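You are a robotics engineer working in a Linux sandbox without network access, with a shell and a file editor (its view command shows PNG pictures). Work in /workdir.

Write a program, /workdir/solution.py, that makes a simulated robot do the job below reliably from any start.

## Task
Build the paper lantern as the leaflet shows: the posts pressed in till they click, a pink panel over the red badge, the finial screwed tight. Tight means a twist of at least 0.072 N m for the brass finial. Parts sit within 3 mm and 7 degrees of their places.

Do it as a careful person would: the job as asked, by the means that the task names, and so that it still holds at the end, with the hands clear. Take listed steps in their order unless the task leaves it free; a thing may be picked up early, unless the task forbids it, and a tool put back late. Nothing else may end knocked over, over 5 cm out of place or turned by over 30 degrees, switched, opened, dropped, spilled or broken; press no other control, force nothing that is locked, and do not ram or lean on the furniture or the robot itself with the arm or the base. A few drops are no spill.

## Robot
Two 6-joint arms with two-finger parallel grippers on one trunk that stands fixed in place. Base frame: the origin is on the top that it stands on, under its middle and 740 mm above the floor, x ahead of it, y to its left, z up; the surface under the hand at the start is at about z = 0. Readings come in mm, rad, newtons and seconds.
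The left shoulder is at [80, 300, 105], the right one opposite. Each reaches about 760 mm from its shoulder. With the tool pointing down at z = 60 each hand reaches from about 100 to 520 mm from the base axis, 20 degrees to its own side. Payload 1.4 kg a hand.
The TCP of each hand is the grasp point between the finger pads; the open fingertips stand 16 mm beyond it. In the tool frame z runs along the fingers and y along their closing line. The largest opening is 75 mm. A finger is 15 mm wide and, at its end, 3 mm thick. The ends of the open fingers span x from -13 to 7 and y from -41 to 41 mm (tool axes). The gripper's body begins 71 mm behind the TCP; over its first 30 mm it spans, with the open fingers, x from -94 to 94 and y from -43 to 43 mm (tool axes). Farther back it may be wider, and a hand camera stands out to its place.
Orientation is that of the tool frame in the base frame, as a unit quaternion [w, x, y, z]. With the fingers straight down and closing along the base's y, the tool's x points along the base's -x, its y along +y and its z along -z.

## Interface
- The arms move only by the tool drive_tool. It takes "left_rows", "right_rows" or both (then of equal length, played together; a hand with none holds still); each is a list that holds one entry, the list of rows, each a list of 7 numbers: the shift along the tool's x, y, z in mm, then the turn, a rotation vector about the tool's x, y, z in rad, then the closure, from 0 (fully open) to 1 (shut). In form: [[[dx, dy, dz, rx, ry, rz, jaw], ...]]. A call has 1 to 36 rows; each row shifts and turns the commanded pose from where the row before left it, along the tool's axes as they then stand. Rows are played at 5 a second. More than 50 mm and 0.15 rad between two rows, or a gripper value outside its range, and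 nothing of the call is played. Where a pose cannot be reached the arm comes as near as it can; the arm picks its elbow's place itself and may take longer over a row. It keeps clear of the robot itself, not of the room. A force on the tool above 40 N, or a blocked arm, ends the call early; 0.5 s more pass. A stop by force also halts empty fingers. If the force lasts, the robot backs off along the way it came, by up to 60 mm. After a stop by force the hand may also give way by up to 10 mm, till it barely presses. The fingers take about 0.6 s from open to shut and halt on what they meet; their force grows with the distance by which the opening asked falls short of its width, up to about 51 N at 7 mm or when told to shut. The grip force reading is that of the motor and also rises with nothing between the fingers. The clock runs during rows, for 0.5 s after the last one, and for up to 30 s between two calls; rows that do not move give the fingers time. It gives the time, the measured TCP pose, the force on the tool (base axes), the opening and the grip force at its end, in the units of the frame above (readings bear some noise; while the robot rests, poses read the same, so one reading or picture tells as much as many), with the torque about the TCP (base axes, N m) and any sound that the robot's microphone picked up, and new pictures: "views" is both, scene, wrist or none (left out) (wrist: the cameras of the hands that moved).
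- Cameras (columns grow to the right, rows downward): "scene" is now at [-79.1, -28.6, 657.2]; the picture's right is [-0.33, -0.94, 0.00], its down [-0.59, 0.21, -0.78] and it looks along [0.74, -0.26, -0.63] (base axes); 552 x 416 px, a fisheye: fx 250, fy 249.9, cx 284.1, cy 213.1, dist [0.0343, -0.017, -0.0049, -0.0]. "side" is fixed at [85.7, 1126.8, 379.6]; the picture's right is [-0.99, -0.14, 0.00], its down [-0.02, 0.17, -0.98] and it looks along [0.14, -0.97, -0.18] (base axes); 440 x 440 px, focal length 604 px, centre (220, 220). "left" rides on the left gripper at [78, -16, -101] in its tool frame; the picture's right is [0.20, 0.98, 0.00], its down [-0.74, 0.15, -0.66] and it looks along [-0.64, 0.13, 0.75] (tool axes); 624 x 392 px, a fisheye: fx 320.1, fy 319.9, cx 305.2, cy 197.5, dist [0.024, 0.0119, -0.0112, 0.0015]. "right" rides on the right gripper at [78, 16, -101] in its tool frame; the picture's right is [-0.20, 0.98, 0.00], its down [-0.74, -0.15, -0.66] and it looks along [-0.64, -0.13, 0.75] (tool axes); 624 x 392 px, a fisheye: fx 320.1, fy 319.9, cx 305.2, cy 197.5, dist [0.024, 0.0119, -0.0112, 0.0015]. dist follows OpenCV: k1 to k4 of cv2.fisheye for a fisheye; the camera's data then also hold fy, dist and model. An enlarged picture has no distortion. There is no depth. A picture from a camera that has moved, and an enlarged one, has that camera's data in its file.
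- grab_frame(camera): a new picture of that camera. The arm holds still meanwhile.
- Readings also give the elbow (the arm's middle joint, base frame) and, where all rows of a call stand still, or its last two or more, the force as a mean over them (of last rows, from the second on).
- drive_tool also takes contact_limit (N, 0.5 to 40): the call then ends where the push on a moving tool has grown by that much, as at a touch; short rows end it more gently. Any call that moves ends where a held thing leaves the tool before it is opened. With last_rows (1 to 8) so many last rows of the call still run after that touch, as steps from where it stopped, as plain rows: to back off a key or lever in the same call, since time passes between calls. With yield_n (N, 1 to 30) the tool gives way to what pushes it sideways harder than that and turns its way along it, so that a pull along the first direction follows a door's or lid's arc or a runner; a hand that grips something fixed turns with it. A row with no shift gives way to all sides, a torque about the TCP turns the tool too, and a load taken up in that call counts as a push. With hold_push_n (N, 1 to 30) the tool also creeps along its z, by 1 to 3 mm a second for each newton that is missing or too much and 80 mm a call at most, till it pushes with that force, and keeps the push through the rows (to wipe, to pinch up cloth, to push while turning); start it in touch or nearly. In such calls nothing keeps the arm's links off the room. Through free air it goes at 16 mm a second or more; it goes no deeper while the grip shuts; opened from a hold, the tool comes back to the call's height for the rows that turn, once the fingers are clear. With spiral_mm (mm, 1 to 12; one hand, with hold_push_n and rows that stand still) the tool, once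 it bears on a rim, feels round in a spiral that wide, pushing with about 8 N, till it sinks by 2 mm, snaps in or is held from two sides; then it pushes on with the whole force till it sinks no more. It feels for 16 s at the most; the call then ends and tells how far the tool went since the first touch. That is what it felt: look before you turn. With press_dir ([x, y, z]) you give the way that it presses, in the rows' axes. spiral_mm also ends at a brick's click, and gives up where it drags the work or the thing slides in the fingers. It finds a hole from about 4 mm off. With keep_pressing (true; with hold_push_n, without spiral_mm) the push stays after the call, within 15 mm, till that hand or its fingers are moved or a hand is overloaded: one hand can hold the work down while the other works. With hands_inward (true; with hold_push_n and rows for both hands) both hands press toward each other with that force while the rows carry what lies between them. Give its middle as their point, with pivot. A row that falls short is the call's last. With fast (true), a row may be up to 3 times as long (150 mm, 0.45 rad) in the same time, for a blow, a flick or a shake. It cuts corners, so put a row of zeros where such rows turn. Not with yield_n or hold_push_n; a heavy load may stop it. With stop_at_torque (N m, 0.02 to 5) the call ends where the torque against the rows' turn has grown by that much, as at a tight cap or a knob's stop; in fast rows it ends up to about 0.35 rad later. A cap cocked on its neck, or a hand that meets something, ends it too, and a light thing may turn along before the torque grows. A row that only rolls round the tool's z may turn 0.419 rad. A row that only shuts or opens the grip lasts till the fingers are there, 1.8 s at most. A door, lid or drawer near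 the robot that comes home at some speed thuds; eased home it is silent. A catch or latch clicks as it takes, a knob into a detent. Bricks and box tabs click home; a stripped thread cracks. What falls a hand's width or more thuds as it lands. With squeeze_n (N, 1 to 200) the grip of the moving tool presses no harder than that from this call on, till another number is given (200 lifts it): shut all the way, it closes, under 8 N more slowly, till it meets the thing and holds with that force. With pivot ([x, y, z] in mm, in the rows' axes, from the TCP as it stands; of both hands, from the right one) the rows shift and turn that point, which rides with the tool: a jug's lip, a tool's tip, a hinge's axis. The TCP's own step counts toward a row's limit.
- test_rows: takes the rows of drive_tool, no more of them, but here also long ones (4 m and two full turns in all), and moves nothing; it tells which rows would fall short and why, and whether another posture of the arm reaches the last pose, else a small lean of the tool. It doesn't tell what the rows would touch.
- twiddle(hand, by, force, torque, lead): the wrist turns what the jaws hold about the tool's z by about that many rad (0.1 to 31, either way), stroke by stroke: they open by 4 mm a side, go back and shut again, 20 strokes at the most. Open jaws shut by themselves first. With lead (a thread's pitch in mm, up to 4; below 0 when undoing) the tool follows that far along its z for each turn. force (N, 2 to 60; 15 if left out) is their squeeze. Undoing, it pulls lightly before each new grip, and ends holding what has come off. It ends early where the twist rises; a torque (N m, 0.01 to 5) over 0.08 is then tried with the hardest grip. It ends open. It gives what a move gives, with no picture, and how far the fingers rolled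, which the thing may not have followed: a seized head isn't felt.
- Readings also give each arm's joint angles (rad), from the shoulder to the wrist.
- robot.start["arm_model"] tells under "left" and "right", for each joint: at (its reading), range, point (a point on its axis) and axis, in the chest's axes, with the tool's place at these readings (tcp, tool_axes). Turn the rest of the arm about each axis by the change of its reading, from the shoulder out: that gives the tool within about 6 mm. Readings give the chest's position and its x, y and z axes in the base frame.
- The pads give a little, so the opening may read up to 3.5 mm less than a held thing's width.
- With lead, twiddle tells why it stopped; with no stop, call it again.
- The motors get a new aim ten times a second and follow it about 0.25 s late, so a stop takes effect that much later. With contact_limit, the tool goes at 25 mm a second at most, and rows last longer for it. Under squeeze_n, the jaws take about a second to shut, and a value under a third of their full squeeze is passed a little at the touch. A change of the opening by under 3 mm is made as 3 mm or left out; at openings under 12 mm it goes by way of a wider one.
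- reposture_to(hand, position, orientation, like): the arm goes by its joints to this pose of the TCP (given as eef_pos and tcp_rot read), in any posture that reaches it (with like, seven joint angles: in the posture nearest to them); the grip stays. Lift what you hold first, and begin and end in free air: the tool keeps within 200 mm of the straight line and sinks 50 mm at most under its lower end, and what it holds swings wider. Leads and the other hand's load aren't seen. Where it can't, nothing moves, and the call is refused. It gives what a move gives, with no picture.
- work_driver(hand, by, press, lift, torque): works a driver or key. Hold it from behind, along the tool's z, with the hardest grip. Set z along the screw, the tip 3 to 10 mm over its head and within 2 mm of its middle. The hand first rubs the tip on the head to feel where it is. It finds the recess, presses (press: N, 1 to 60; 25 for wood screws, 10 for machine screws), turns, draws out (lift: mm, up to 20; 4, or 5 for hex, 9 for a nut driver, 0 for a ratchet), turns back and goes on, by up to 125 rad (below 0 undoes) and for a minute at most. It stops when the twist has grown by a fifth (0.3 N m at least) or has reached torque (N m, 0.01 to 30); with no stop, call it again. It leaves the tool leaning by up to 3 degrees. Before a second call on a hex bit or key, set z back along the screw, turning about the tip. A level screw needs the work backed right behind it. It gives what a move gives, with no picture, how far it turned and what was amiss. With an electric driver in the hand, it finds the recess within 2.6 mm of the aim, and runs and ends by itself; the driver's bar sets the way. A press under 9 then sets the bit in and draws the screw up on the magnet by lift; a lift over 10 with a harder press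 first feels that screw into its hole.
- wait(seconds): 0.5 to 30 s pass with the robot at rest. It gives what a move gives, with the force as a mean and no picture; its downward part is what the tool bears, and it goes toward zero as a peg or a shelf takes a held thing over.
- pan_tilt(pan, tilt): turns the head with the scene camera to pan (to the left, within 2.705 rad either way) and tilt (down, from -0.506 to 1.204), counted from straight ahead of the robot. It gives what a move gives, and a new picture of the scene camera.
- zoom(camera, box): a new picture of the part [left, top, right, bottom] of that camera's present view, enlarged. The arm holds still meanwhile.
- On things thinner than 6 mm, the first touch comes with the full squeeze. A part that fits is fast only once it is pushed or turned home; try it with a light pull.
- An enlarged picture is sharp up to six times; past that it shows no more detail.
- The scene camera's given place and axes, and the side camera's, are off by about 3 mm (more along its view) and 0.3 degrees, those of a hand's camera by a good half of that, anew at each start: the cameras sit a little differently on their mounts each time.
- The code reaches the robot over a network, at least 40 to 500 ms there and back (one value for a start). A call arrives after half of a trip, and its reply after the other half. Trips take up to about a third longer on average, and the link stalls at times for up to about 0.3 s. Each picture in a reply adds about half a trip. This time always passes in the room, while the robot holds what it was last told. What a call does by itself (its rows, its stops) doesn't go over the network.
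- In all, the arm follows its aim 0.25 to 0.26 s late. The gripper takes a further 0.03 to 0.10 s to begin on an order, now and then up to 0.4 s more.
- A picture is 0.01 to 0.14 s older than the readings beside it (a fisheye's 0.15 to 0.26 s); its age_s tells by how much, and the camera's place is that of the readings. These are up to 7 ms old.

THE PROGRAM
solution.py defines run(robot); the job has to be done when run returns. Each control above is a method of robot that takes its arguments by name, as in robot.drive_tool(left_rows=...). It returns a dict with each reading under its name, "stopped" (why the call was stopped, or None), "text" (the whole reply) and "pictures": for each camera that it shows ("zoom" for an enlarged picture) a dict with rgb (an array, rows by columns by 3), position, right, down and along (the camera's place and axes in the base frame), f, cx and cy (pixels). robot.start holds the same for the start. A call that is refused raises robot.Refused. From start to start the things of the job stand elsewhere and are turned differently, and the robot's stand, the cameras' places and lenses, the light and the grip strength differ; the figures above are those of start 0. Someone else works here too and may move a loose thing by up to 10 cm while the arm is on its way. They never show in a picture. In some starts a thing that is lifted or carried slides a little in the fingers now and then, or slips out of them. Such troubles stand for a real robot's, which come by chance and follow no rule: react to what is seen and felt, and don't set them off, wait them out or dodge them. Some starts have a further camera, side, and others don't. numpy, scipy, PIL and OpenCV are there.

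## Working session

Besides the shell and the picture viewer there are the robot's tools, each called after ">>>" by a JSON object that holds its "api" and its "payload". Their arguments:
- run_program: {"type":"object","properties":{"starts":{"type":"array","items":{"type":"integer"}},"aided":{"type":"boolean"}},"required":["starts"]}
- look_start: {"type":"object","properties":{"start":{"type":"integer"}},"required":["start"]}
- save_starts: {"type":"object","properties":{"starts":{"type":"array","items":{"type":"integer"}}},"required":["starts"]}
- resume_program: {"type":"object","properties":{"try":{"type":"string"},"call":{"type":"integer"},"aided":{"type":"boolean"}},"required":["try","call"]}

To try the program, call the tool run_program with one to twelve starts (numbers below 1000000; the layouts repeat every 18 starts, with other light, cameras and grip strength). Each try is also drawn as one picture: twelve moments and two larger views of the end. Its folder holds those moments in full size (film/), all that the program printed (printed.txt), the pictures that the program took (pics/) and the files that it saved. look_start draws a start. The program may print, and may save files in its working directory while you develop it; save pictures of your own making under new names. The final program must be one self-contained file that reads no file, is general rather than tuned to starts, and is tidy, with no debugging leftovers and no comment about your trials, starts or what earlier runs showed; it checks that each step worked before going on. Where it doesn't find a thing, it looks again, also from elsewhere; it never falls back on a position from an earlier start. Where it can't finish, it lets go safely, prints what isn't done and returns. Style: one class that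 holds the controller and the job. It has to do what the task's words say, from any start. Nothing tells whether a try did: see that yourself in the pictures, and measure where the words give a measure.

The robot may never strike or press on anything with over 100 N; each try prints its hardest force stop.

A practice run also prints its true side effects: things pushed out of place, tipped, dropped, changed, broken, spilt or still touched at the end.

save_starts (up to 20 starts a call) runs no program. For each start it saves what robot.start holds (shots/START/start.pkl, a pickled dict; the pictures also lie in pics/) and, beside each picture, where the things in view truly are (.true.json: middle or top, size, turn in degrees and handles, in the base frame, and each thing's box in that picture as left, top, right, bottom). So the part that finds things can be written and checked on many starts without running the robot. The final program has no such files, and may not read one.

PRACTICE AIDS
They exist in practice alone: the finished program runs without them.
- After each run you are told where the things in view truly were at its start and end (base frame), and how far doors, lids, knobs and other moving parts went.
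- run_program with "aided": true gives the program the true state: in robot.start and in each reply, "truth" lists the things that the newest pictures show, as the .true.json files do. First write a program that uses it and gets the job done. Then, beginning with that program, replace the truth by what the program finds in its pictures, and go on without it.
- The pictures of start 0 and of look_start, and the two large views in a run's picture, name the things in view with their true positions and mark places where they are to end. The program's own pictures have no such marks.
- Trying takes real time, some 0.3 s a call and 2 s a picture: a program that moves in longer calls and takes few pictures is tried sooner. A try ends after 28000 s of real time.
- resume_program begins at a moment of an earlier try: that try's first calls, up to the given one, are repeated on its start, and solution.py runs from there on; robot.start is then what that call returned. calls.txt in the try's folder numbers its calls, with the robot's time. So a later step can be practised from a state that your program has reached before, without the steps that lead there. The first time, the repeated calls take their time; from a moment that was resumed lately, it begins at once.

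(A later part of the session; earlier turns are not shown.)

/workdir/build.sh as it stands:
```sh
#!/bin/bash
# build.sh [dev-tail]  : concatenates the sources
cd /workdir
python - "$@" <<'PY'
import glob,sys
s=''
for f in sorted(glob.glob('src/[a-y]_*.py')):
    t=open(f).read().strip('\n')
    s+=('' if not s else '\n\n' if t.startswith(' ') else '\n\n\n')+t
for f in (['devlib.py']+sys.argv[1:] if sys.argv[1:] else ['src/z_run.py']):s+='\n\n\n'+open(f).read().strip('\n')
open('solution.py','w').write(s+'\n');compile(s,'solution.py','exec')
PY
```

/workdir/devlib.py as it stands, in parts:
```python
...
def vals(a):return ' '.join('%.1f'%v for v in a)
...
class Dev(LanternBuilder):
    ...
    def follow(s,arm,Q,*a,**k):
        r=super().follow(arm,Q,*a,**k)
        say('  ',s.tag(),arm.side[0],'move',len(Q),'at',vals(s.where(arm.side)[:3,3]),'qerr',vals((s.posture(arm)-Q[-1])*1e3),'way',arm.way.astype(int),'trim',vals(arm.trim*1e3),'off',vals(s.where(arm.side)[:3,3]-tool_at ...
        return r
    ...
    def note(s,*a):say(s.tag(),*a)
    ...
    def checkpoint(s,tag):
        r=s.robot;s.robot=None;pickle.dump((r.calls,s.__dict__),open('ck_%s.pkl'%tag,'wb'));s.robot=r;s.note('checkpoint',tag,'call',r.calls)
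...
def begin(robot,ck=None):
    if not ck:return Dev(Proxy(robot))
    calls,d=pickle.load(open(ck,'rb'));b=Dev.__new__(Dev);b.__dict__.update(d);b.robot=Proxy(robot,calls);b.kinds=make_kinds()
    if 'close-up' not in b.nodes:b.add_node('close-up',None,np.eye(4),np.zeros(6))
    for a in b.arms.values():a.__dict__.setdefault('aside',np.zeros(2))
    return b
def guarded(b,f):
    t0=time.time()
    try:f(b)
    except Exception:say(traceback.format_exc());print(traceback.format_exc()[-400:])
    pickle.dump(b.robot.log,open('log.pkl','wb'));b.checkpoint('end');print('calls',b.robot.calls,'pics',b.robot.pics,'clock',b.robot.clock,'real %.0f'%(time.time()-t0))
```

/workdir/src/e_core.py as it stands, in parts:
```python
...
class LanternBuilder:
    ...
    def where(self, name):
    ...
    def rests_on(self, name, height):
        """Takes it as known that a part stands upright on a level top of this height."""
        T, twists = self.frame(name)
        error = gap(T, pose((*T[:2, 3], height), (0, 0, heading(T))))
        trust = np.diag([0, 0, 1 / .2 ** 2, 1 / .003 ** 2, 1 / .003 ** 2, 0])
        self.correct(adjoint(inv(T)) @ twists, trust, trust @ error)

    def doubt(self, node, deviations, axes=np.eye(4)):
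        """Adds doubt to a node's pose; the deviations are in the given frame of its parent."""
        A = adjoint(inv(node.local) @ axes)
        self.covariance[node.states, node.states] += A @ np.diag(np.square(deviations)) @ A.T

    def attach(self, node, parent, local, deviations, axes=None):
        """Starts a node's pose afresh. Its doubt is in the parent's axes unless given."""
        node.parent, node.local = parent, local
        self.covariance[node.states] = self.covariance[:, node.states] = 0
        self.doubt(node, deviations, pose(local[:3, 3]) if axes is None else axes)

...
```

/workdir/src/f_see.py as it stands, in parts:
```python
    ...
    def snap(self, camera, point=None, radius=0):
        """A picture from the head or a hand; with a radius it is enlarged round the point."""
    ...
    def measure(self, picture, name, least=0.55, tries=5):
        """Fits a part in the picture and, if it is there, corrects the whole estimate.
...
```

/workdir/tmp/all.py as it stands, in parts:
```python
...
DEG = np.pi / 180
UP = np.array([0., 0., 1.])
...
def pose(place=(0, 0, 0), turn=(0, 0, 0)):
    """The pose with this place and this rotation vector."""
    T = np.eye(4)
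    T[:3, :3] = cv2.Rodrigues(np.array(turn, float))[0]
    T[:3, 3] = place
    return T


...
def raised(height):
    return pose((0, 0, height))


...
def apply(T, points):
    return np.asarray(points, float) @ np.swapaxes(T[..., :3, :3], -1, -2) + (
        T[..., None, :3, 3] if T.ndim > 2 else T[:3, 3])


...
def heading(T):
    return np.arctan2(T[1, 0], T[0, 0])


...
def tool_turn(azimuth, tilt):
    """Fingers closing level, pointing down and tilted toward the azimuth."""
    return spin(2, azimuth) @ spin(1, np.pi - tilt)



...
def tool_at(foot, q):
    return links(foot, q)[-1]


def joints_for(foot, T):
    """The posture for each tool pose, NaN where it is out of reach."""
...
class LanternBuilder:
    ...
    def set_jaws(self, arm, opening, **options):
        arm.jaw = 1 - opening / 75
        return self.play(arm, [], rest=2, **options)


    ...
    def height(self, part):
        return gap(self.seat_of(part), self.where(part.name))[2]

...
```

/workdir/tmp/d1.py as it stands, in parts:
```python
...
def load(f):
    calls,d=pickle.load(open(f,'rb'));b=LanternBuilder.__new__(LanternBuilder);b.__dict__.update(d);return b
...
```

>>> {"api": "resume_program", "payload": {"try": "016_start1", "call": 364, "aided": true}}

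```text
start 1: the program ran to its end; ended at 724 s after 73 calls; force stops 0; side effects: lantern finial is still touched; picture: runs/017_start1/film.png
truly, at the start (base frame, mm): lantern base middle [309.0, -114.0, 13.0], turned -90.0 degrees; lantern panel middle [220.0, 161.0, 63.0], turned -89.0 degrees; lantern panel middle [360.0, 164.0, 63.0], turned -89.0 degrees; lantern panel middle [290.0, 162.0, 63.0], turned -89.0 degrees; lantern panel middle [430.0, 166.0, 63.0], turned -89.0 degrees; battery tea light middle [274.0, -531.0, 29.0], turned 160.0 degrees; top frame middle [230.0, -364.0, 39.0], turned 148.0 degrees; lantern roof middle [405.0, -341.0, 34.0], turned 95.0 degrees; lantern post middle [220.0, 49.0, 77.0], turned -89.0 degrees; lantern post middle [290.0, 50.0, 77.0], turned -89.0 degrees; lantern post middle [360.0, 52.0, 77.0], turned -89.0 degrees; lantern post middle [430.0, 54.0, 77.0], turned -89.0 degrees; brass finial middle [76.0, -508.0, 12.0], turned -29.0 degrees; roof board middle [355.0, -400.0, 4.0], turned -90.0 degrees; tea towel middle [326.0, 417.0, 21.0], its own corners [[207.0, 488.0, 7.0], [207.0, 332.0, 19.0], [443.0, 346.0, 7.0], [443.0, 487.0, 7.0]], 32% lying open; linen tray middle [325.0, 415.0, 20.0], turned -90.0 degrees
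truly, at the end (base frame, mm): lantern base middle [309.0, -114.0, 13.0], turned -90.0 degrees; lantern panel middle [310.0, -71.0, 81.0], turned 180.0 degrees; lantern panel middle [266.0, -113.0, 81.0], turned -90.0 degrees; lantern panel middle [309.0, -157.0, 81.0], turned 180.0 degrees; top frame middle [310.0, -114.0, 169.0], turned -91.0 degrees; lantern roof middle [311.0, -115.0, 167.0], turned 90.0 degrees; lantern post middle [353.0, -71.0, 81.0], turned 179.0 degrees; lantern post middle [267.0, -71.0, 81.0], turned -90.0 degrees; lantern post middle [266.0, -157.0, 81.0], turned 179.0 degrees; lantern post middle [352.0, -157.0, 81.0], turned -90.0 degrees; brass finial middle [310.0, -114.0, 211.0], turned 93.0 degrees; post board middle [324.0, 123.0, 13.0], turned -89.0 degrees; leaflet middle [620.0, -136.0, 133.0], turned -92.0 degrees; roof board middle [355.0, -400.0, 4.0], turned -90.0 degrees; tea towel middle [326.0, 417.0, 21.0], its own corners [[207.0, 488.0, 7.0], [207.0, 332.0, 19.0], [443.0, 346.0, 7.0], [443.0, 487.0, 7.0]], 32% lying open; linen tray middle [325.0, 415.0, 20.0], turned -90.0 degrees
calls 437 pics 27 clock 724.2 real 221
```

```bash
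cd /workdir/runs/017_start1 && grep -E "STROKE|back|height|heard|False" log.txt | cut -c1-200; grep "r move 14" log.txt | sed 's/qerr.*trim/trim/' | head -8 | cut -c1-200; python - <<'E'
import pickle
L=pickle.load(open('log.pkl','rb'));print(L[0][3]['text'])
E
```

```text
#365 t599 STROKE 0 torque [-0.08, -0.01, 0.05] missed 4.8 9.7 0.5 3.5 4.7 8.5 h 5.423541150703272
#367 t604    back torque [-0.06, -0.1, -0.04] missed 5.3 6.9 -3.9 6.1 3.7 -1.7
#370 t604   height 6.3 base yaw -90.5 [('n base', [309.0, -114.0, 13.0], -90.0, 0), ('n roof', [310.0, -114.0, 167.0], 89.0, 0), ('finial', [310.0, -114.0, 213.0], 168.0, 0)]
#374 t614 STROKE 1 torque [0.14, -0.05, 0.06] missed -2.1 1.2 17.8 -3.7 0.1 2.2 h 7.688382007630764
#376 t620    back torque [0.0, -0.1, -0.03] missed 2.7 -3.5 3.4 2.5 4.8 3.7
#379 t620   height 6.0 base yaw -90.4 [('n base', [309.0, -114.0, 13.0], -90.0, 0), ('n roof', [310.0, -114.0, 167.0], 89.0, 0), ('finial', [310.0, -114.0, 213.0], 68.0, 0)]
#383 t630 STROKE 2 torque [0.06, -0.04, 0.05] missed -4.9 3.1 4.5 -0.0 -1.8 0.8 h 4.537361079287479
#385 t635    back torque [-0.08, -0.05, -0.07] missed 0.7 2.4 2.2 -2.1 -2.5 -1.7
#388 t635   height 5.6 base yaw -90.4 [('n base', [309.0, -114.0, 13.0], -90.0, 0), ('n roof', [310.0, -115.0, 167.0], 89.0, 0), ('finial', [310.0, -114.0, 212.0], -31.0, 0)]
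#390 t643 STROKE 3 torque [0.11, 0.01, 0.06] missed -7.8 8.6 8.1 -3.1 -1.8 -5.6 h 6.578168678640253
#392 t647    back torque [-0.02, -0.03, -0.07] missed 2.1 1.9 4.2 -1.5 -3.8 -0.5
#395 t647   height 5.4 base yaw -90.4 [('n base', [309.0, -114.0, 13.0], -90.0, 0), ('n roof', [310.0, -114.0, 167.0], 89.0, 0), ('finial', [310.0, -114.0, 212.0], -130.0, 0)]
#400 t659 STROKE 4 torque [0.02, -0.04, 0.06] missed 0.4 7.6 -2.7 7.5 6.1 1.4 h 3.4953596326784293
#402 t664    back torque [-0.07, -0.03, -0.02] missed 0.4 2.1 -5.3 4.1 0.2 -8.0
#405 t664   height 5.2 base yaw -90.4 [('n base', [309.0, -114.0, 13.0], -90.0, 0), ('n roof', [310.0, -114.0, 167.0], 89.0, 0), ('finial', [310.0, -114.0, 212.0], 131.0, 0)]
#407 t672 STROKE 5 torque [0.14, -0.05, 0.07] missed -2.2 2.5 7.8 -3.0 6.4 -4.0 h 4.234782288343325
#409 t678    back torque [-0.08, -0.07, -0.08] missed -0.3 0.4 -2.3 -1.1 -4.2 -3.2
#412 t678   height 5.0 base yaw -90.4 [('n base', [309.0, -114.0, 13.0], -90.0, 0), ('n roof', [310.0, -114.0, 167.0], 89.0, 0), ('finial', [310.0, -114.0, 211.0], 32.0, 0)]
#414 t685 STROKE 6 torque [0.07, 0.04, 0.07] missed -3.0 10.1 -0.0 3.2 6.8 -0.1 h 4.380969950328023
#416 t691    back torque [-0.01, -0.07, -0.04] missed -1.3 -1.3 -3.7 5.0 -6.4 -7.3
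#419 t691   height 4.7 base yaw -90.4 [('n base', [309.0, -114.0, 13.0], -90.0, 0), ('n roof', [310.0, -114.0, 167.0], 89.0, 0), ('finial', [310.0, -114.0, 211.0], -68.0, 0)]
#423 t702 STROKE 7 torque [0.16, -0.05, 0.04] missed -4.5 2.5 4.6 -2.5 3.3 -2.2 h 3.0426864844080797
#425 t707    back torque [-0.04, -0.08, -0.04] missed 5.2 7.8 -2.2 -3.1 3.3 6.2
#428 t707   height 4.5 base yaw -90.4 [('n base', [309.0, -114.0, 13.0], -90.0, 0), ('n roof', [310.0, -114.0, 167.0], 89.0, 0), ('finial', [310.0, -114.0, 211.0], -168.0, 0)]
#431 t715 STROKE 8 torque [0.11, -0.06, 0.1] missed -5.8 -0.4 5.6 -2.7 -1.7 -7.2 h 2.241505789693605
#433 t720    back torque [-0.04, -0.04, -0.02] missed 1.5 -0.2 3.2 -0.5 1.4 -3.0
#436 t720   height 4.0 base yaw -90.4 [('n base', [309.0, -114.0, 13.0], -90.0, 0), ('n roof', [310.0, -114.0, 167.0], 89.0, 0), ('finial', [310.0, -114.0, 211.0], 93.0, 0)]
   #365 t599 r move 14 at 306.3 -115.1 217.5 trim -0.9 1.6 -8.7 -4.6 -0.9 4.2 off 0.2 -1.0 2.9 F -1.7 -3.3 -1.5 w 23.2
   #367 t604 r move 14 at 310.1 -118.9 219.3 trim -0.9 1.6 -8.7 -4.6 -0.9 4.2 off 0.6 -0.7 1.2 F -4.6 -0.6 -3.0 w 33.2
   #374 t614 r move 14 at 306.8 -113.8 219.8 trim 2.1 4.5 -11.6 -5.0 0.1 4.0 off 0.8 1.5 4.9 F -2.4 -3.9 1.3 w 23.2
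   #376 t620 r move 14 at 310.7 -118.6 218.5 trim 2.1 4.5 -11.6 -5.0 0.1 4.0 off 1.4 0.9 0.0 F -4.8 -2.4 -4.6 w 33.2
   #383 t630 r move 14 at 305.5 -114.3 216.7 trim 4.5 0.2 -7.5 -3.8 5.0 8.4 off -0.5 1.1 2.0 F -2.8 -2.4 -0.5 w 23.0
   #385 t635 r move 14 at 309.2 -120.3 219.3 trim 4.5 0.2 -7.5 -3.8 5.0 8.4 off -0.1 -0.8 1.2 F -4.6 -1.3 -4.3 w 33.0
   #390 t643 r move 14 at 304.4 -113.9 218.7 trim 4.5 0.2 -7.5 -3.8 5.0 8.4 off -1.6 1.6 4.5 F -3.0 -4.5 -0.6 w 22.8
   #392 t647 r move 14 at 310.0 -120.6 219.3 trim 4.5 0.2 -7.5 -3.8 5.0 8.4 off 0.7 -1.0 1.5 F -1.3 0.1 -1.4 w 32.8
clock: 598.9
left_eef_pos: [78.9, 658.4, 255.2]
left_tcp_rot: [0.184, -0.66, 0.706, 0.18]
left_contact_force: [0.2, -0.3, -0.3]
left_wrist_torque: [0.03, 0.0, 0.02]
left_width: 75.0
left_grasp_force: 0.0
left_joint angles: [-1.515, 0.133, 0.0, 1.187, 1.3, 1.576, -0.012]
left_elbow: [63.0, 354.9, 367.2]
right_eef_pos: [305.0, -109.4, 220.6]
right_tcp_rot: [0.186, 0.076, 0.98, 0.001]
right_contact_force: [-1.7, -3.3, -1.5]
right_wrist_torque: [-0.08, -0.01, 0.05]
right_width: 23.2
right_grasp_force: 25.1
right_joint angles: [0.696, 0.073, 0.0, 1.354, 1.438, 1.826, 0.815]
right_elbow: [90.0, -275.2, 368.2]
right joints allow a turn about the tool's z of: [1.222, -3.142]
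chest position: [0.1, 0.0, 104.9]
chest axes: [[1.0, 0.0, 0.0], [0.0, 1.0, 0.0], [0.0, 0.0, 1.0]]
head pan, tilt: [-0.489, 0.956]
```

```bash
cd /workdir && cat > ex11.py <<'E'
def job(b):
    part=b.parts['finial'];S=b.strokes;arm=S.arm;H=np.linspace(S.headings[0],S.headings[-1],14)
    def path(H,h):
        axis=apply(b.where('frame'),(0,0,54))
        return joints_for(arm.foot.local,pose(axis+(h+10.5)*UP)@tool_turn(H,S.tilt*DEG)@raised(-10))
    def see():
        b.doubt(b.parts['base'],[.5,.5,0,0,0,.02]);b.doubt(b.parts['roof'],[.5,.5,0,0,0,.01])
        b.doubt(part,[.2,.2,.6,.004,.004,0])
        c=apply(b.where('frame'),(0,0,54))
        pic=b.snap(arm.side)
        for n in('roof','finial'):b.measure(pic,n)
        b.note('  height %.1f'%b.height(part),'base yaw %.1f'%(heading(b.where('base'))/DEG),[(t['name'][-6:],t['centre'],t['yaw'],t['tilt']) for t in b.robot.truth if t['name'][-4:] in('nial','base','roof')])
    h=4
    for k in range(19):
        r=b.follow(arm,path(H,h-2))
        b.note('STROKE',k,'torque',r[arm.side+'_wrist_torque'],'missed',vals(arm.missed*1e3),'grip',r[arm.side+'_grasp_force'],'h %.1f'%(b.where(arm.side)[2,3]-tool_at(arm.foot.local,path(H,0)[-1])[2,3]))
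        b.set_jaws(arm,33)
        h=max(h-.28,0)
        r=b.follow(arm,path(H[::-1],h+1))
        if k>10:see()
        b.set_jaws(arm,0,squeeze_n=5)
        b.checkpoint('s%d'%k)
def run(robot):guarded(begin(robot,'/workdir/runs/017_start1/ck_end.pkl'),job)
E
./build.sh ex11.py
```

```text
(no output)
```

>>> {"api": "resume_program", "payload": {"try": "017_start1", "call": 437, "aided": true}}

```text
start 1: the program ran to its end; ended at 944 s after 84 calls; force stops 0; side effects: lantern finial is still touched; picture: runs/018_start1/film.png
truly, at the start (base frame, mm): lantern base middle [309.0, -114.0, 13.0], turned -90.0 degrees; lantern panel middle [220.0, 161.0, 63.0], turned -89.0 degrees; lantern panel middle [360.0, 164.0, 63.0], turned -89.0 degrees; lantern panel middle [290.0, 162.0, 63.0], turned -89.0 degrees; lantern panel middle [430.0, 166.0, 63.0], turned -89.0 degrees; battery tea light middle [274.0, -531.0, 29.0], turned 160.0 degrees; top frame middle [230.0, -364.0, 39.0], turned 148.0 degrees; lantern roof middle [405.0, -341.0, 34.0], turned 95.0 degrees; lantern post middle [220.0, 49.0, 77.0], turned -89.0 degrees; lantern post middle [290.0, 50.0, 77.0], turned -89.0 degrees; lantern post middle [360.0, 52.0, 77.0], turned -89.0 degrees; lantern post middle [430.0, 54.0, 77.0], turned -89.0 degrees; brass finial middle [76.0, -508.0, 12.0], turned -29.0 degrees; roof board middle [355.0, -400.0, 4.0], turned -90.0 degrees; tea towel middle [326.0, 417.0, 21.0], its own corners [[207.0, 488.0, 7.0], [207.0, 332.0, 19.0], [443.0, 346.0, 7.0], [443.0, 487.0, 7.0]], 32% lying open; linen tray middle [325.0, 415.0, 20.0], turned -90.0 degrees
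truly, at the end (base frame, mm): lantern base middle [309.0, -114.0, 13.0], turned -90.0 degrees; lantern panel middle [310.0, -71.0, 81.0], turned 180.0 degrees; lantern panel middle [266.0, -113.0, 81.0], turned -90.0 degrees; lantern panel middle [309.0, -157.0, 81.0], turned 180.0 degrees; top frame middle [311.0, -114.0, 169.0], turned -91.0 degrees; lantern roof middle [311.0, -115.0, 167.0], turned 90.0 degrees; lantern post middle [353.0, -71.0, 81.0], turned 179.0 degrees; lantern post middle [267.0, -71.0, 81.0], turned -90.0 degrees; lantern post middle [266.0, -157.0, 81.0], turned 179.0 degrees; lantern post middle [352.0, -157.0, 81.0], turned -91.0 degrees; brass finial middle [311.0, -114.0, 207.0], turned -178.0 degrees; post board middle [324.0, 123.0, 13.0], turned -89.0 degrees; leaflet middle [620.0, -136.0, 133.0], turned -92.0 degrees; roof board middle [355.0, -400.0, 4.0], turned -90.0 degrees; tea towel middle [326.0, 417.0, 21.0], its own corners [[207.0, 488.0, 7.0], [207.0, 332.0, 19.0], [443.0, 346.0, 7.0], [443.0, 487.0, 7.0]], 32% lying open; linen tray middle [325.0, 415.0, 20.0], turned -90.0 degrees
calls 521 pics 8 clock 943.5 real 395
```

```bash
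cd /workdir/runs/018_start1 && grep -E "STROKE|back|height|heard|False" log.txt | cut -c1-200; grep checkpoint log.txt | tail -7
```

```text
#438 t728 STROKE 0 torque [0.09, -0.02, 0.05] missed -6.7 4.7 4.0 -0.0 -4.5 -5.1 grip 11.2 h 4.4
#442 t739 STROKE 1 torque [0.03, 0.04, 0.08] missed -3.9 4.5 7.3 -3.7 3.8 0.7 grip 6.7 h 4.7
#446 t750 STROKE 2 torque [0.15, -0.06, 0.08] missed -5.8 2.1 12.7 -5.4 -0.5 1.6 grip 6.9 h 5.2
#450 t762 STROKE 3 torque [0.12, -0.08, 0.05] missed -3.0 0.8 11.4 -3.7 4.3 3.7 grip 6.3 h 4.2
#454 t773 STROKE 4 torque [0.07, 0.02, 0.06] missed -2.1 2.7 9.5 -0.8 1.6 3.2 grip 5.9 h 4.1
#458 t784 STROKE 5 torque [0.1, 0.0, 0.02] missed -4.1 -0.9 15.9 -8.7 2.1 -1.5 grip 6.3 h 4.2
#462 t796 STROKE 6 torque [0.1, 0.0, 0.08] missed -3.5 4.2 8.3 -1.3 4.2 3.4 grip 6.7 h 3.6
#466 t807 STROKE 7 torque [0.11, -0.03, 0.06] missed -4.2 2.8 6.0 2.1 -2.2 -0.5 grip 5.7 h 2.5
#470 t818 STROKE 8 torque [0.12, 0.0, 0.08] missed -5.1 -2.0 12.7 -3.0 -5.6 -3.5 grip 5.6 h 2.5
#474 t829 STROKE 9 torque [0.04, -0.02, 0.08] missed -2.1 -1.0 16.2 -5.5 -0.6 -0.9 grip 5.6 h 3.3
#478 t840 STROKE 10 torque [0.11, -0.04, 0.06] missed -3.6 -2.1 19.0 -7.9 -0.7 -2.3 grip 6.6 h 3.4
#482 t851 STROKE 11 torque [0.12, -0.02, 0.12] missed -0.6 -1.8 17.1 -3.8 1.8 2.7 grip 6.9 h 2.8
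   #485 t856 see right camera finial False sc 0.14 sh 265 su 0 d 0.0 -0.0 0.0 | -0.0 -0.0 0.0 cpu 0.18
#485 t856   height 4.0 base yaw -90.2 [('n base', [309.0, -114.0, 13.0], -90.0, 0), ('n roof', [311.0, -114.0, 167.0], 90.0, 0), ('finial', [310.0, -114.0, 207.0], -16.0, 0)]
#487 t863 STROKE 12 torque [0.06, -0.02, 0.12] missed 1.1 1.0 15.7 -3.9 6.0 12.1 grip 8.0 h 2.9
   #490 t869 see right camera finial False sc 0.23 sh 270 su 2 d 0.0 0.0 -0.0 | 0.0 -0.0 -0.0 cpu 0.19
#490 t869   height 4.0 base yaw -90.2 [('n base', [309.0, -114.0, 13.0], -90.0, 0), ('n roof', [311.0, -114.0, 167.0], 90.0, 0), ('finial', [310.0, -113.0, 207.0], -107.0, 0)]
#492 t876 STROKE 13 torque [0.14, -0.06, 0.07] missed 0.9 -12.8 24.7 -9.0 -7.4 8.4 grip 4.1 h 1.1
   #495 t881 see right camera finial False sc 0.22 sh 270 su 2 d 0.0 -0.0 0.0 | 0.0 0.0 -0.0 cpu 0.21
#495 t881   height 3.9 base yaw -90.4 [('n base', [309.0, -114.0, 13.0], -90.0, 0), ('n roof', [310.0, -114.0, 167.0], 89.0, 0), ('finial', [310.0, -114.0, 207.0], -144.0, 0)]
#497 t887 STROKE 14 torque [0.12, -0.05, 0.07] missed 0.2 -5.7 14.7 -3.3 1.3 10.9 grip 4.3 h 0.2
   #500 t892 see right camera finial False sc 0.36 sh 270 su 3 d 0.0 0.0 -0.0 | -0.0 0.0 -0.0 cpu 0.20
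#500 t892   height 3.9 base yaw -90.4 [('n base', [309.0, -114.0, 13.0], -90.0, 0), ('n roof', [310.0, -114.0, 167.0], 89.0, 0), ('finial', [310.0, -114.0, 207.0], -154.0, 0)]
#502 t898 STROKE 15 torque [0.09, 0.01, 0.1] missed -3.9 -8.9 18.9 -6.7 -6.9 5.6 grip 3.6 h 0.3
   #505 t903 see right camera finial False sc 0.32 sh 269 su 2 d 0.0 -0.0 0.0 | 0.0 -0.0 -0.0 cpu 0.20
#505 t903   height 3.9 base yaw -90.4 [('n base', [309.0, -114.0, 13.0], -90.0, 0), ('n roof', [310.0, -114.0, 167.0], 89.0, 0), ('finial', [310.0, -114.0, 207.0], -165.0, 0)]
#507 t910 STROKE 16 torque [0.08, -0.04, 0.1] missed -4.4 -2.2 11.3 1.5 -8.4 6.2 grip 3.0 h 0.5
   #510 t916 see right camera finial False sc 0.31 sh 253 su 2 d 0.0 0.0 -0.0 | -0.0 0.0 -0.0 cpu 0.19
#510 t916   height 3.9 base yaw -90.4 [('n base', [309.0, -114.0, 13.0], -90.0, 0), ('n roof', [310.0, -114.0, 167.0], 89.0, 0), ('finial', [310.0, -114.0, 207.0], -177.0, 0)]
#512 t923 STROKE 17 torque [0.09, -0.06, 0.07] missed -2.6 -0.9 11.4 -3.0 3.2 6.1 grip 5.4 h 0.6
   #515 t928 see right camera finial False sc 0.29 sh 271 su 3 d 0.0 0.0 -0.0 | -0.0 -0.0 0.0 cpu 0.19
#515 t928   height 3.9 base yaw -90.3 [('n base', [309.0, -114.0, 13.0], -90.0, 0), ('n roof', [310.0, -114.0, 167.0], 89.0, 0), ('finial', [310.0, -114.0, 207.0], -178.0, 0)]
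#517 t935 STROKE 18 torque [0.08, -0.01, 0.12] missed -1.9 -4.1 13.4 -2.7 -3.5 7.6 grip 5.3 h 0.3
   #520 t940 see right camera finial False sc 0.35 sh 270 su 3 d -0.0 0.0 0.0 | -0.0 0.0 -0.0 cpu 0.21
#520 t940   height 3.9 base yaw -90.4 [('n base', [309.0, -114.0, 13.0], -90.0, 0), ('n roof', [310.0, -114.0, 167.0], 89.0, 0), ('finial', [310.0, -114.0, 207.0], -179.0, 0)]
#496 t883 checkpoint s13 call 496
#501 t894 checkpoint s14 call 501
#506 t906 checkpoint s15 call 506
#511 t919 checkpoint s16 call 511
#516 t931 checkpoint s17 call 516
#521 t944 checkpoint s18 call 521
#521 t944 checkpoint end call 521
```

```bash
cd /workdir && cat > ex11.py <<'E'
def job(b):
    part=b.parts['finial'];S=b.strokes;arm=S.arm;H=np.linspace(S.headings[0],S.headings[-1],11)
    b.attach(part,'base',part.seat,[.3,.3,.5,.01,.01,.1])
    def path(H,h):
        axis=apply(b.where('frame'),(0,0,54))
        return joints_for(arm.foot.local,pose(axis+(h+10.5)*UP)@tool_turn(H,S.tilt*DEG)@raised(-10))
    def see():
        pic=b.snap(arm.side)
        b.note('  height',[(t['name'][-6:],t['centre'],t['yaw'],t['tilt']) for t in b.robot.truth if t['name'][-4:] in('nial','base','roof')])
    for k,sq in enumerate((9,14,20,30,50,50)):
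        b.set_jaws(arm,33);b.set_jaws(arm,0,squeeze_n=sq)
        o=[]
        for j in range(1,11):
            r=b.follow(arm,path(H[j:j+1],-2),rest=2)
            o.append('%.2f/%.0f'%(r[arm.side+'_wrist_torque'][2],-arm.missed[5]*-1e3))
        b.note('STROKE',sq,'grip',r[arm.side+'_grasp_force'],*o)
        b.set_jaws(arm,33)
        r=b.follow(arm,path(H[::-1],1))
        see()
    print(r['text'])
def run(robot):guarded(begin(robot,'/workdir/runs/018_start1/ck_end.pkl'),job)
E
./build.sh ex11.py
```

```text
(no output)
```

>>> {"api": "resume_program", "payload": {"try": "018_start1", "call": 521, "aided": true}}

```text
start 1: the program ran to its end; ended at 1013 s after 41 calls; force stops 0; side effects: none; picture: runs/019_start1/film.png
truly, at the start (base frame, mm): lantern base middle [309.0, -114.0, 13.0], turned -90.0 degrees; lantern panel middle [220.0, 161.0, 63.0], turned -89.0 degrees; lantern panel middle [360.0, 164.0, 63.0], turned -89.0 degrees; lantern panel middle [290.0, 162.0, 63.0], turned -89.0 degrees; lantern panel middle [430.0, 166.0, 63.0], turned -89.0 degrees; battery tea light middle [274.0, -531.0, 29.0], turned 160.0 degrees; top frame middle [230.0, -364.0, 39.0], turned 148.0 degrees; lantern roof middle [405.0, -341.0, 34.0], turned 95.0 degrees; lantern post middle [220.0, 49.0, 77.0], turned -89.0 degrees; lantern post middle [290.0, 50.0, 77.0], turned -89.0 degrees; lantern post middle [360.0, 52.0, 77.0], turned -89.0 degrees; lantern post middle [430.0, 54.0, 77.0], turned -89.0 degrees; brass finial middle [76.0, -508.0, 12.0], turned -29.0 degrees; roof board middle [355.0, -400.0, 4.0], turned -90.0 degrees; tea towel middle [326.0, 417.0, 21.0], its own corners [[207.0, 488.0, 7.0], [207.0, 332.0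, 19.0], [443.0, 346.0, 7.0], [443.0, 487.0, 7.0]], 32% lying open; linen tray middle [325.0, 415.0, 20.0], turned -90.0 degrees
truly, at the end (base frame, mm): lantern base middle [309.0, -114.0, 13.0], turned -91.0 degrees; lantern panel middle [310.0, -72.0, 81.0], turned 179.0 degrees; lantern panel middle [266.0, -113.0, 81.0], turned -91.0 degrees; top frame middle [307.0, -114.0, 170.0], turned -91.0 degrees; lantern roof middle [308.0, -114.0, 167.0], turned 90.0 degrees; lantern post middle [352.0, -72.0, 81.0], turned 179.0 degrees; lantern post middle [267.0, -71.0, 81.0], turned -91.0 degrees; lantern post middle [265.0, -157.0, 81.0], turned 179.0 degrees; brass finial middle [307.0, -114.0, 207.0], turned 163.0 degrees; post board middle [324.0, 123.0, 13.0], turned -89.0 degrees; leaflet middle [620.0, -136.0, 133.0], turned -92.0 degrees; roof board middle [355.0, -400.0, 4.0], turned -90.0 degrees; tea towel middle [326.0, 417.0, 21.0], its own corners [[207.0, 488.0, 7.0], [207.0, 332.0, 19.0], [443.0, 346.0, 7.0], [443.0, 487.0, 7.0]], 32% lying open; linen tray middle [325.0, 415.0, 20.0], turned -90.0 degrees
 follow
    r=super().follow(arm,Q,*a,**k)
  File "solution.py", line 1017, in follow
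    reply = self.play(arm, aims, rest, **options)
  File "solution.py", line 999, in play
    raise Setback(f'the {arm.side} arm was stopped: {reply["stopped"]}')
<run_path>.Setback: the right arm was stopped: stopped in row 4 (right hand): the held thing left the tool; the commanded pose is now the measured one

calls 562 pics 2 clock 1012.5 real 157
```

```bash
cd /workdir/runs/019_start1 && grep -E "STROKE|back|height|heard|False" log.txt | cut -c1-200; python - <<'E'
import pickle
L=pickle.load(open('log.pkl','rb'));print([l for l in L[4][3]['text'].split('\n') if 'right' in l])
E
```

```text
#533 t962 STROKE 9 grip 9.8 0.11/4 0.14/2 0.15/13 0.15/6 0.16/5 0.13/5 0.14/9 0.13/12 0.16/8 0.09/10
#536 t969   height [('n base', [309.0, -114.0, 13.0], -90.0, 0), ('n roof', [310.0, -114.0, 167.0], 89.0, 0), ('finial', [310.0, -114.0, 207.0], 176.0, 0)]
#548 t988 STROKE 14 grip 15.9 0.07/-0 0.12/3 0.12/4 0.17/14 0.21/13 0.18/7 0.11/5 0.20/17 0.19/16 0.11/10
#551 t994   height [('n base', [309.0, -114.0, 13.0], -90.0, 0), ('n roof', [310.0, -114.0, 167.0], 89.0, 0), ('finial', [310.0, -114.0, 207.0], 169.0, 0)]
Traceback (most recent call last):
<run_path>.Setback: the right arm was stopped: stopped in row 4 (right hand): the held thing left the tool; the commanded pose is now the measured one
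['right_eef_pos: [310.0, -108.9, 218.0]', 'right_tcp_rot: [0.173, -0.509, 0.838, 0.091]', 'right_contact_force: [1.2, 0.4, 2.8]', 'right_mean force: [1.41, -0.33, 1.48]', 'right_wrist_torque: [0.02, 0.05, 0.15]', 'right_width: 23.0', 'right_grasp_force: 8.3', 'right_joint angles: [0.632, 0.037, 0.0, 1.415, 1.325, 1.421, -0.431]', 'right_elbow: [83.9, -282.9, 369.0]', "right joints allow a turn about the tool's z of: [2.618, -1.571]"]
```

```bash
cd /workdir/runs/019_start1 && ls film; tail -12 log.txt | cut -c1-200; grep -E "^   #(55[3-9]|56)" log.txt | sed 's/qerr.*off/off/'
```

```text
00_721s.png
01_762s.png
02_762s.png
03_803s.png
04_847s.png
05_847s.png
06_892s.png
07_892s.png
08_940s.png
09_994s.png
10_994s.png
11_1013s.png
        ~^^^
  File "solution.py", line 1683, in job
    r=b.follow(arm,path(H[j:j+1],-2),rest=2)
  File "solution.py", line 1629, in follow
    r=super().follow(arm,Q,*a,**k)
  File "solution.py", line 1017, in follow
    reply = self.play(arm, aims, rest, **options)
  File "solution.py", line 999, in play
    raise Setback(f'the {arm.side} arm was stopped: {reply["stopped"]}')
<run_path>.Setback: the right arm was stopped: stopped in row 4 (right hand): the held thing left the tool; the commanded pose is now the measured one

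#562 t1012 checkpoint end call 562
   #554 t999 r move 1 at 309.0 -117.2 214.9 off 0.3 2.4 4.8 F 4.3 0.7 5.3 w 23.2
   #555 t1001 r move 1 at 308.8 -115.8 214.7 off 0.7 3.6 4.5 F 5.7 2.2 5.8 w 23.2
   #556 t1002 r move 1 at 309.2 -115.0 214.5 off 1.5 4.1 4.3 F 4.0 1.5 4.8 w 22.8
   #557 t1005 r move 1 at 309.9 -114.9 214.6 off 2.8 3.8 4.5 F 3.1 0.3 3.5 w 22.8
   #558 t1006 r move 1 at 310.2 -114.5 214.1 off 3.4 3.9 3.9 F 2.5 -0.2 2.4 w 22.8
   #559 t1008 r move 1 at 311.1 -113.6 214.5 off 4.7 4.2 4.3 F 3.2 0.4 1.6 w 23.2
   #560 t1009 r move 1 at 312.8 -113.5 214.6 off 6.6 3.8 4.5 F 0.8 -1.7 0.5 w 22.4
   #561 t1011 r move 1 at 315.8 -113.4 214.5 off 9.7 3.3 4.4 F -0.3 -2.4 0.7 w 20.8
   #562 drive_tool ['stopped in row 4 (right hand): the held thing left the tool; the commanded pose is now the measured one']
```

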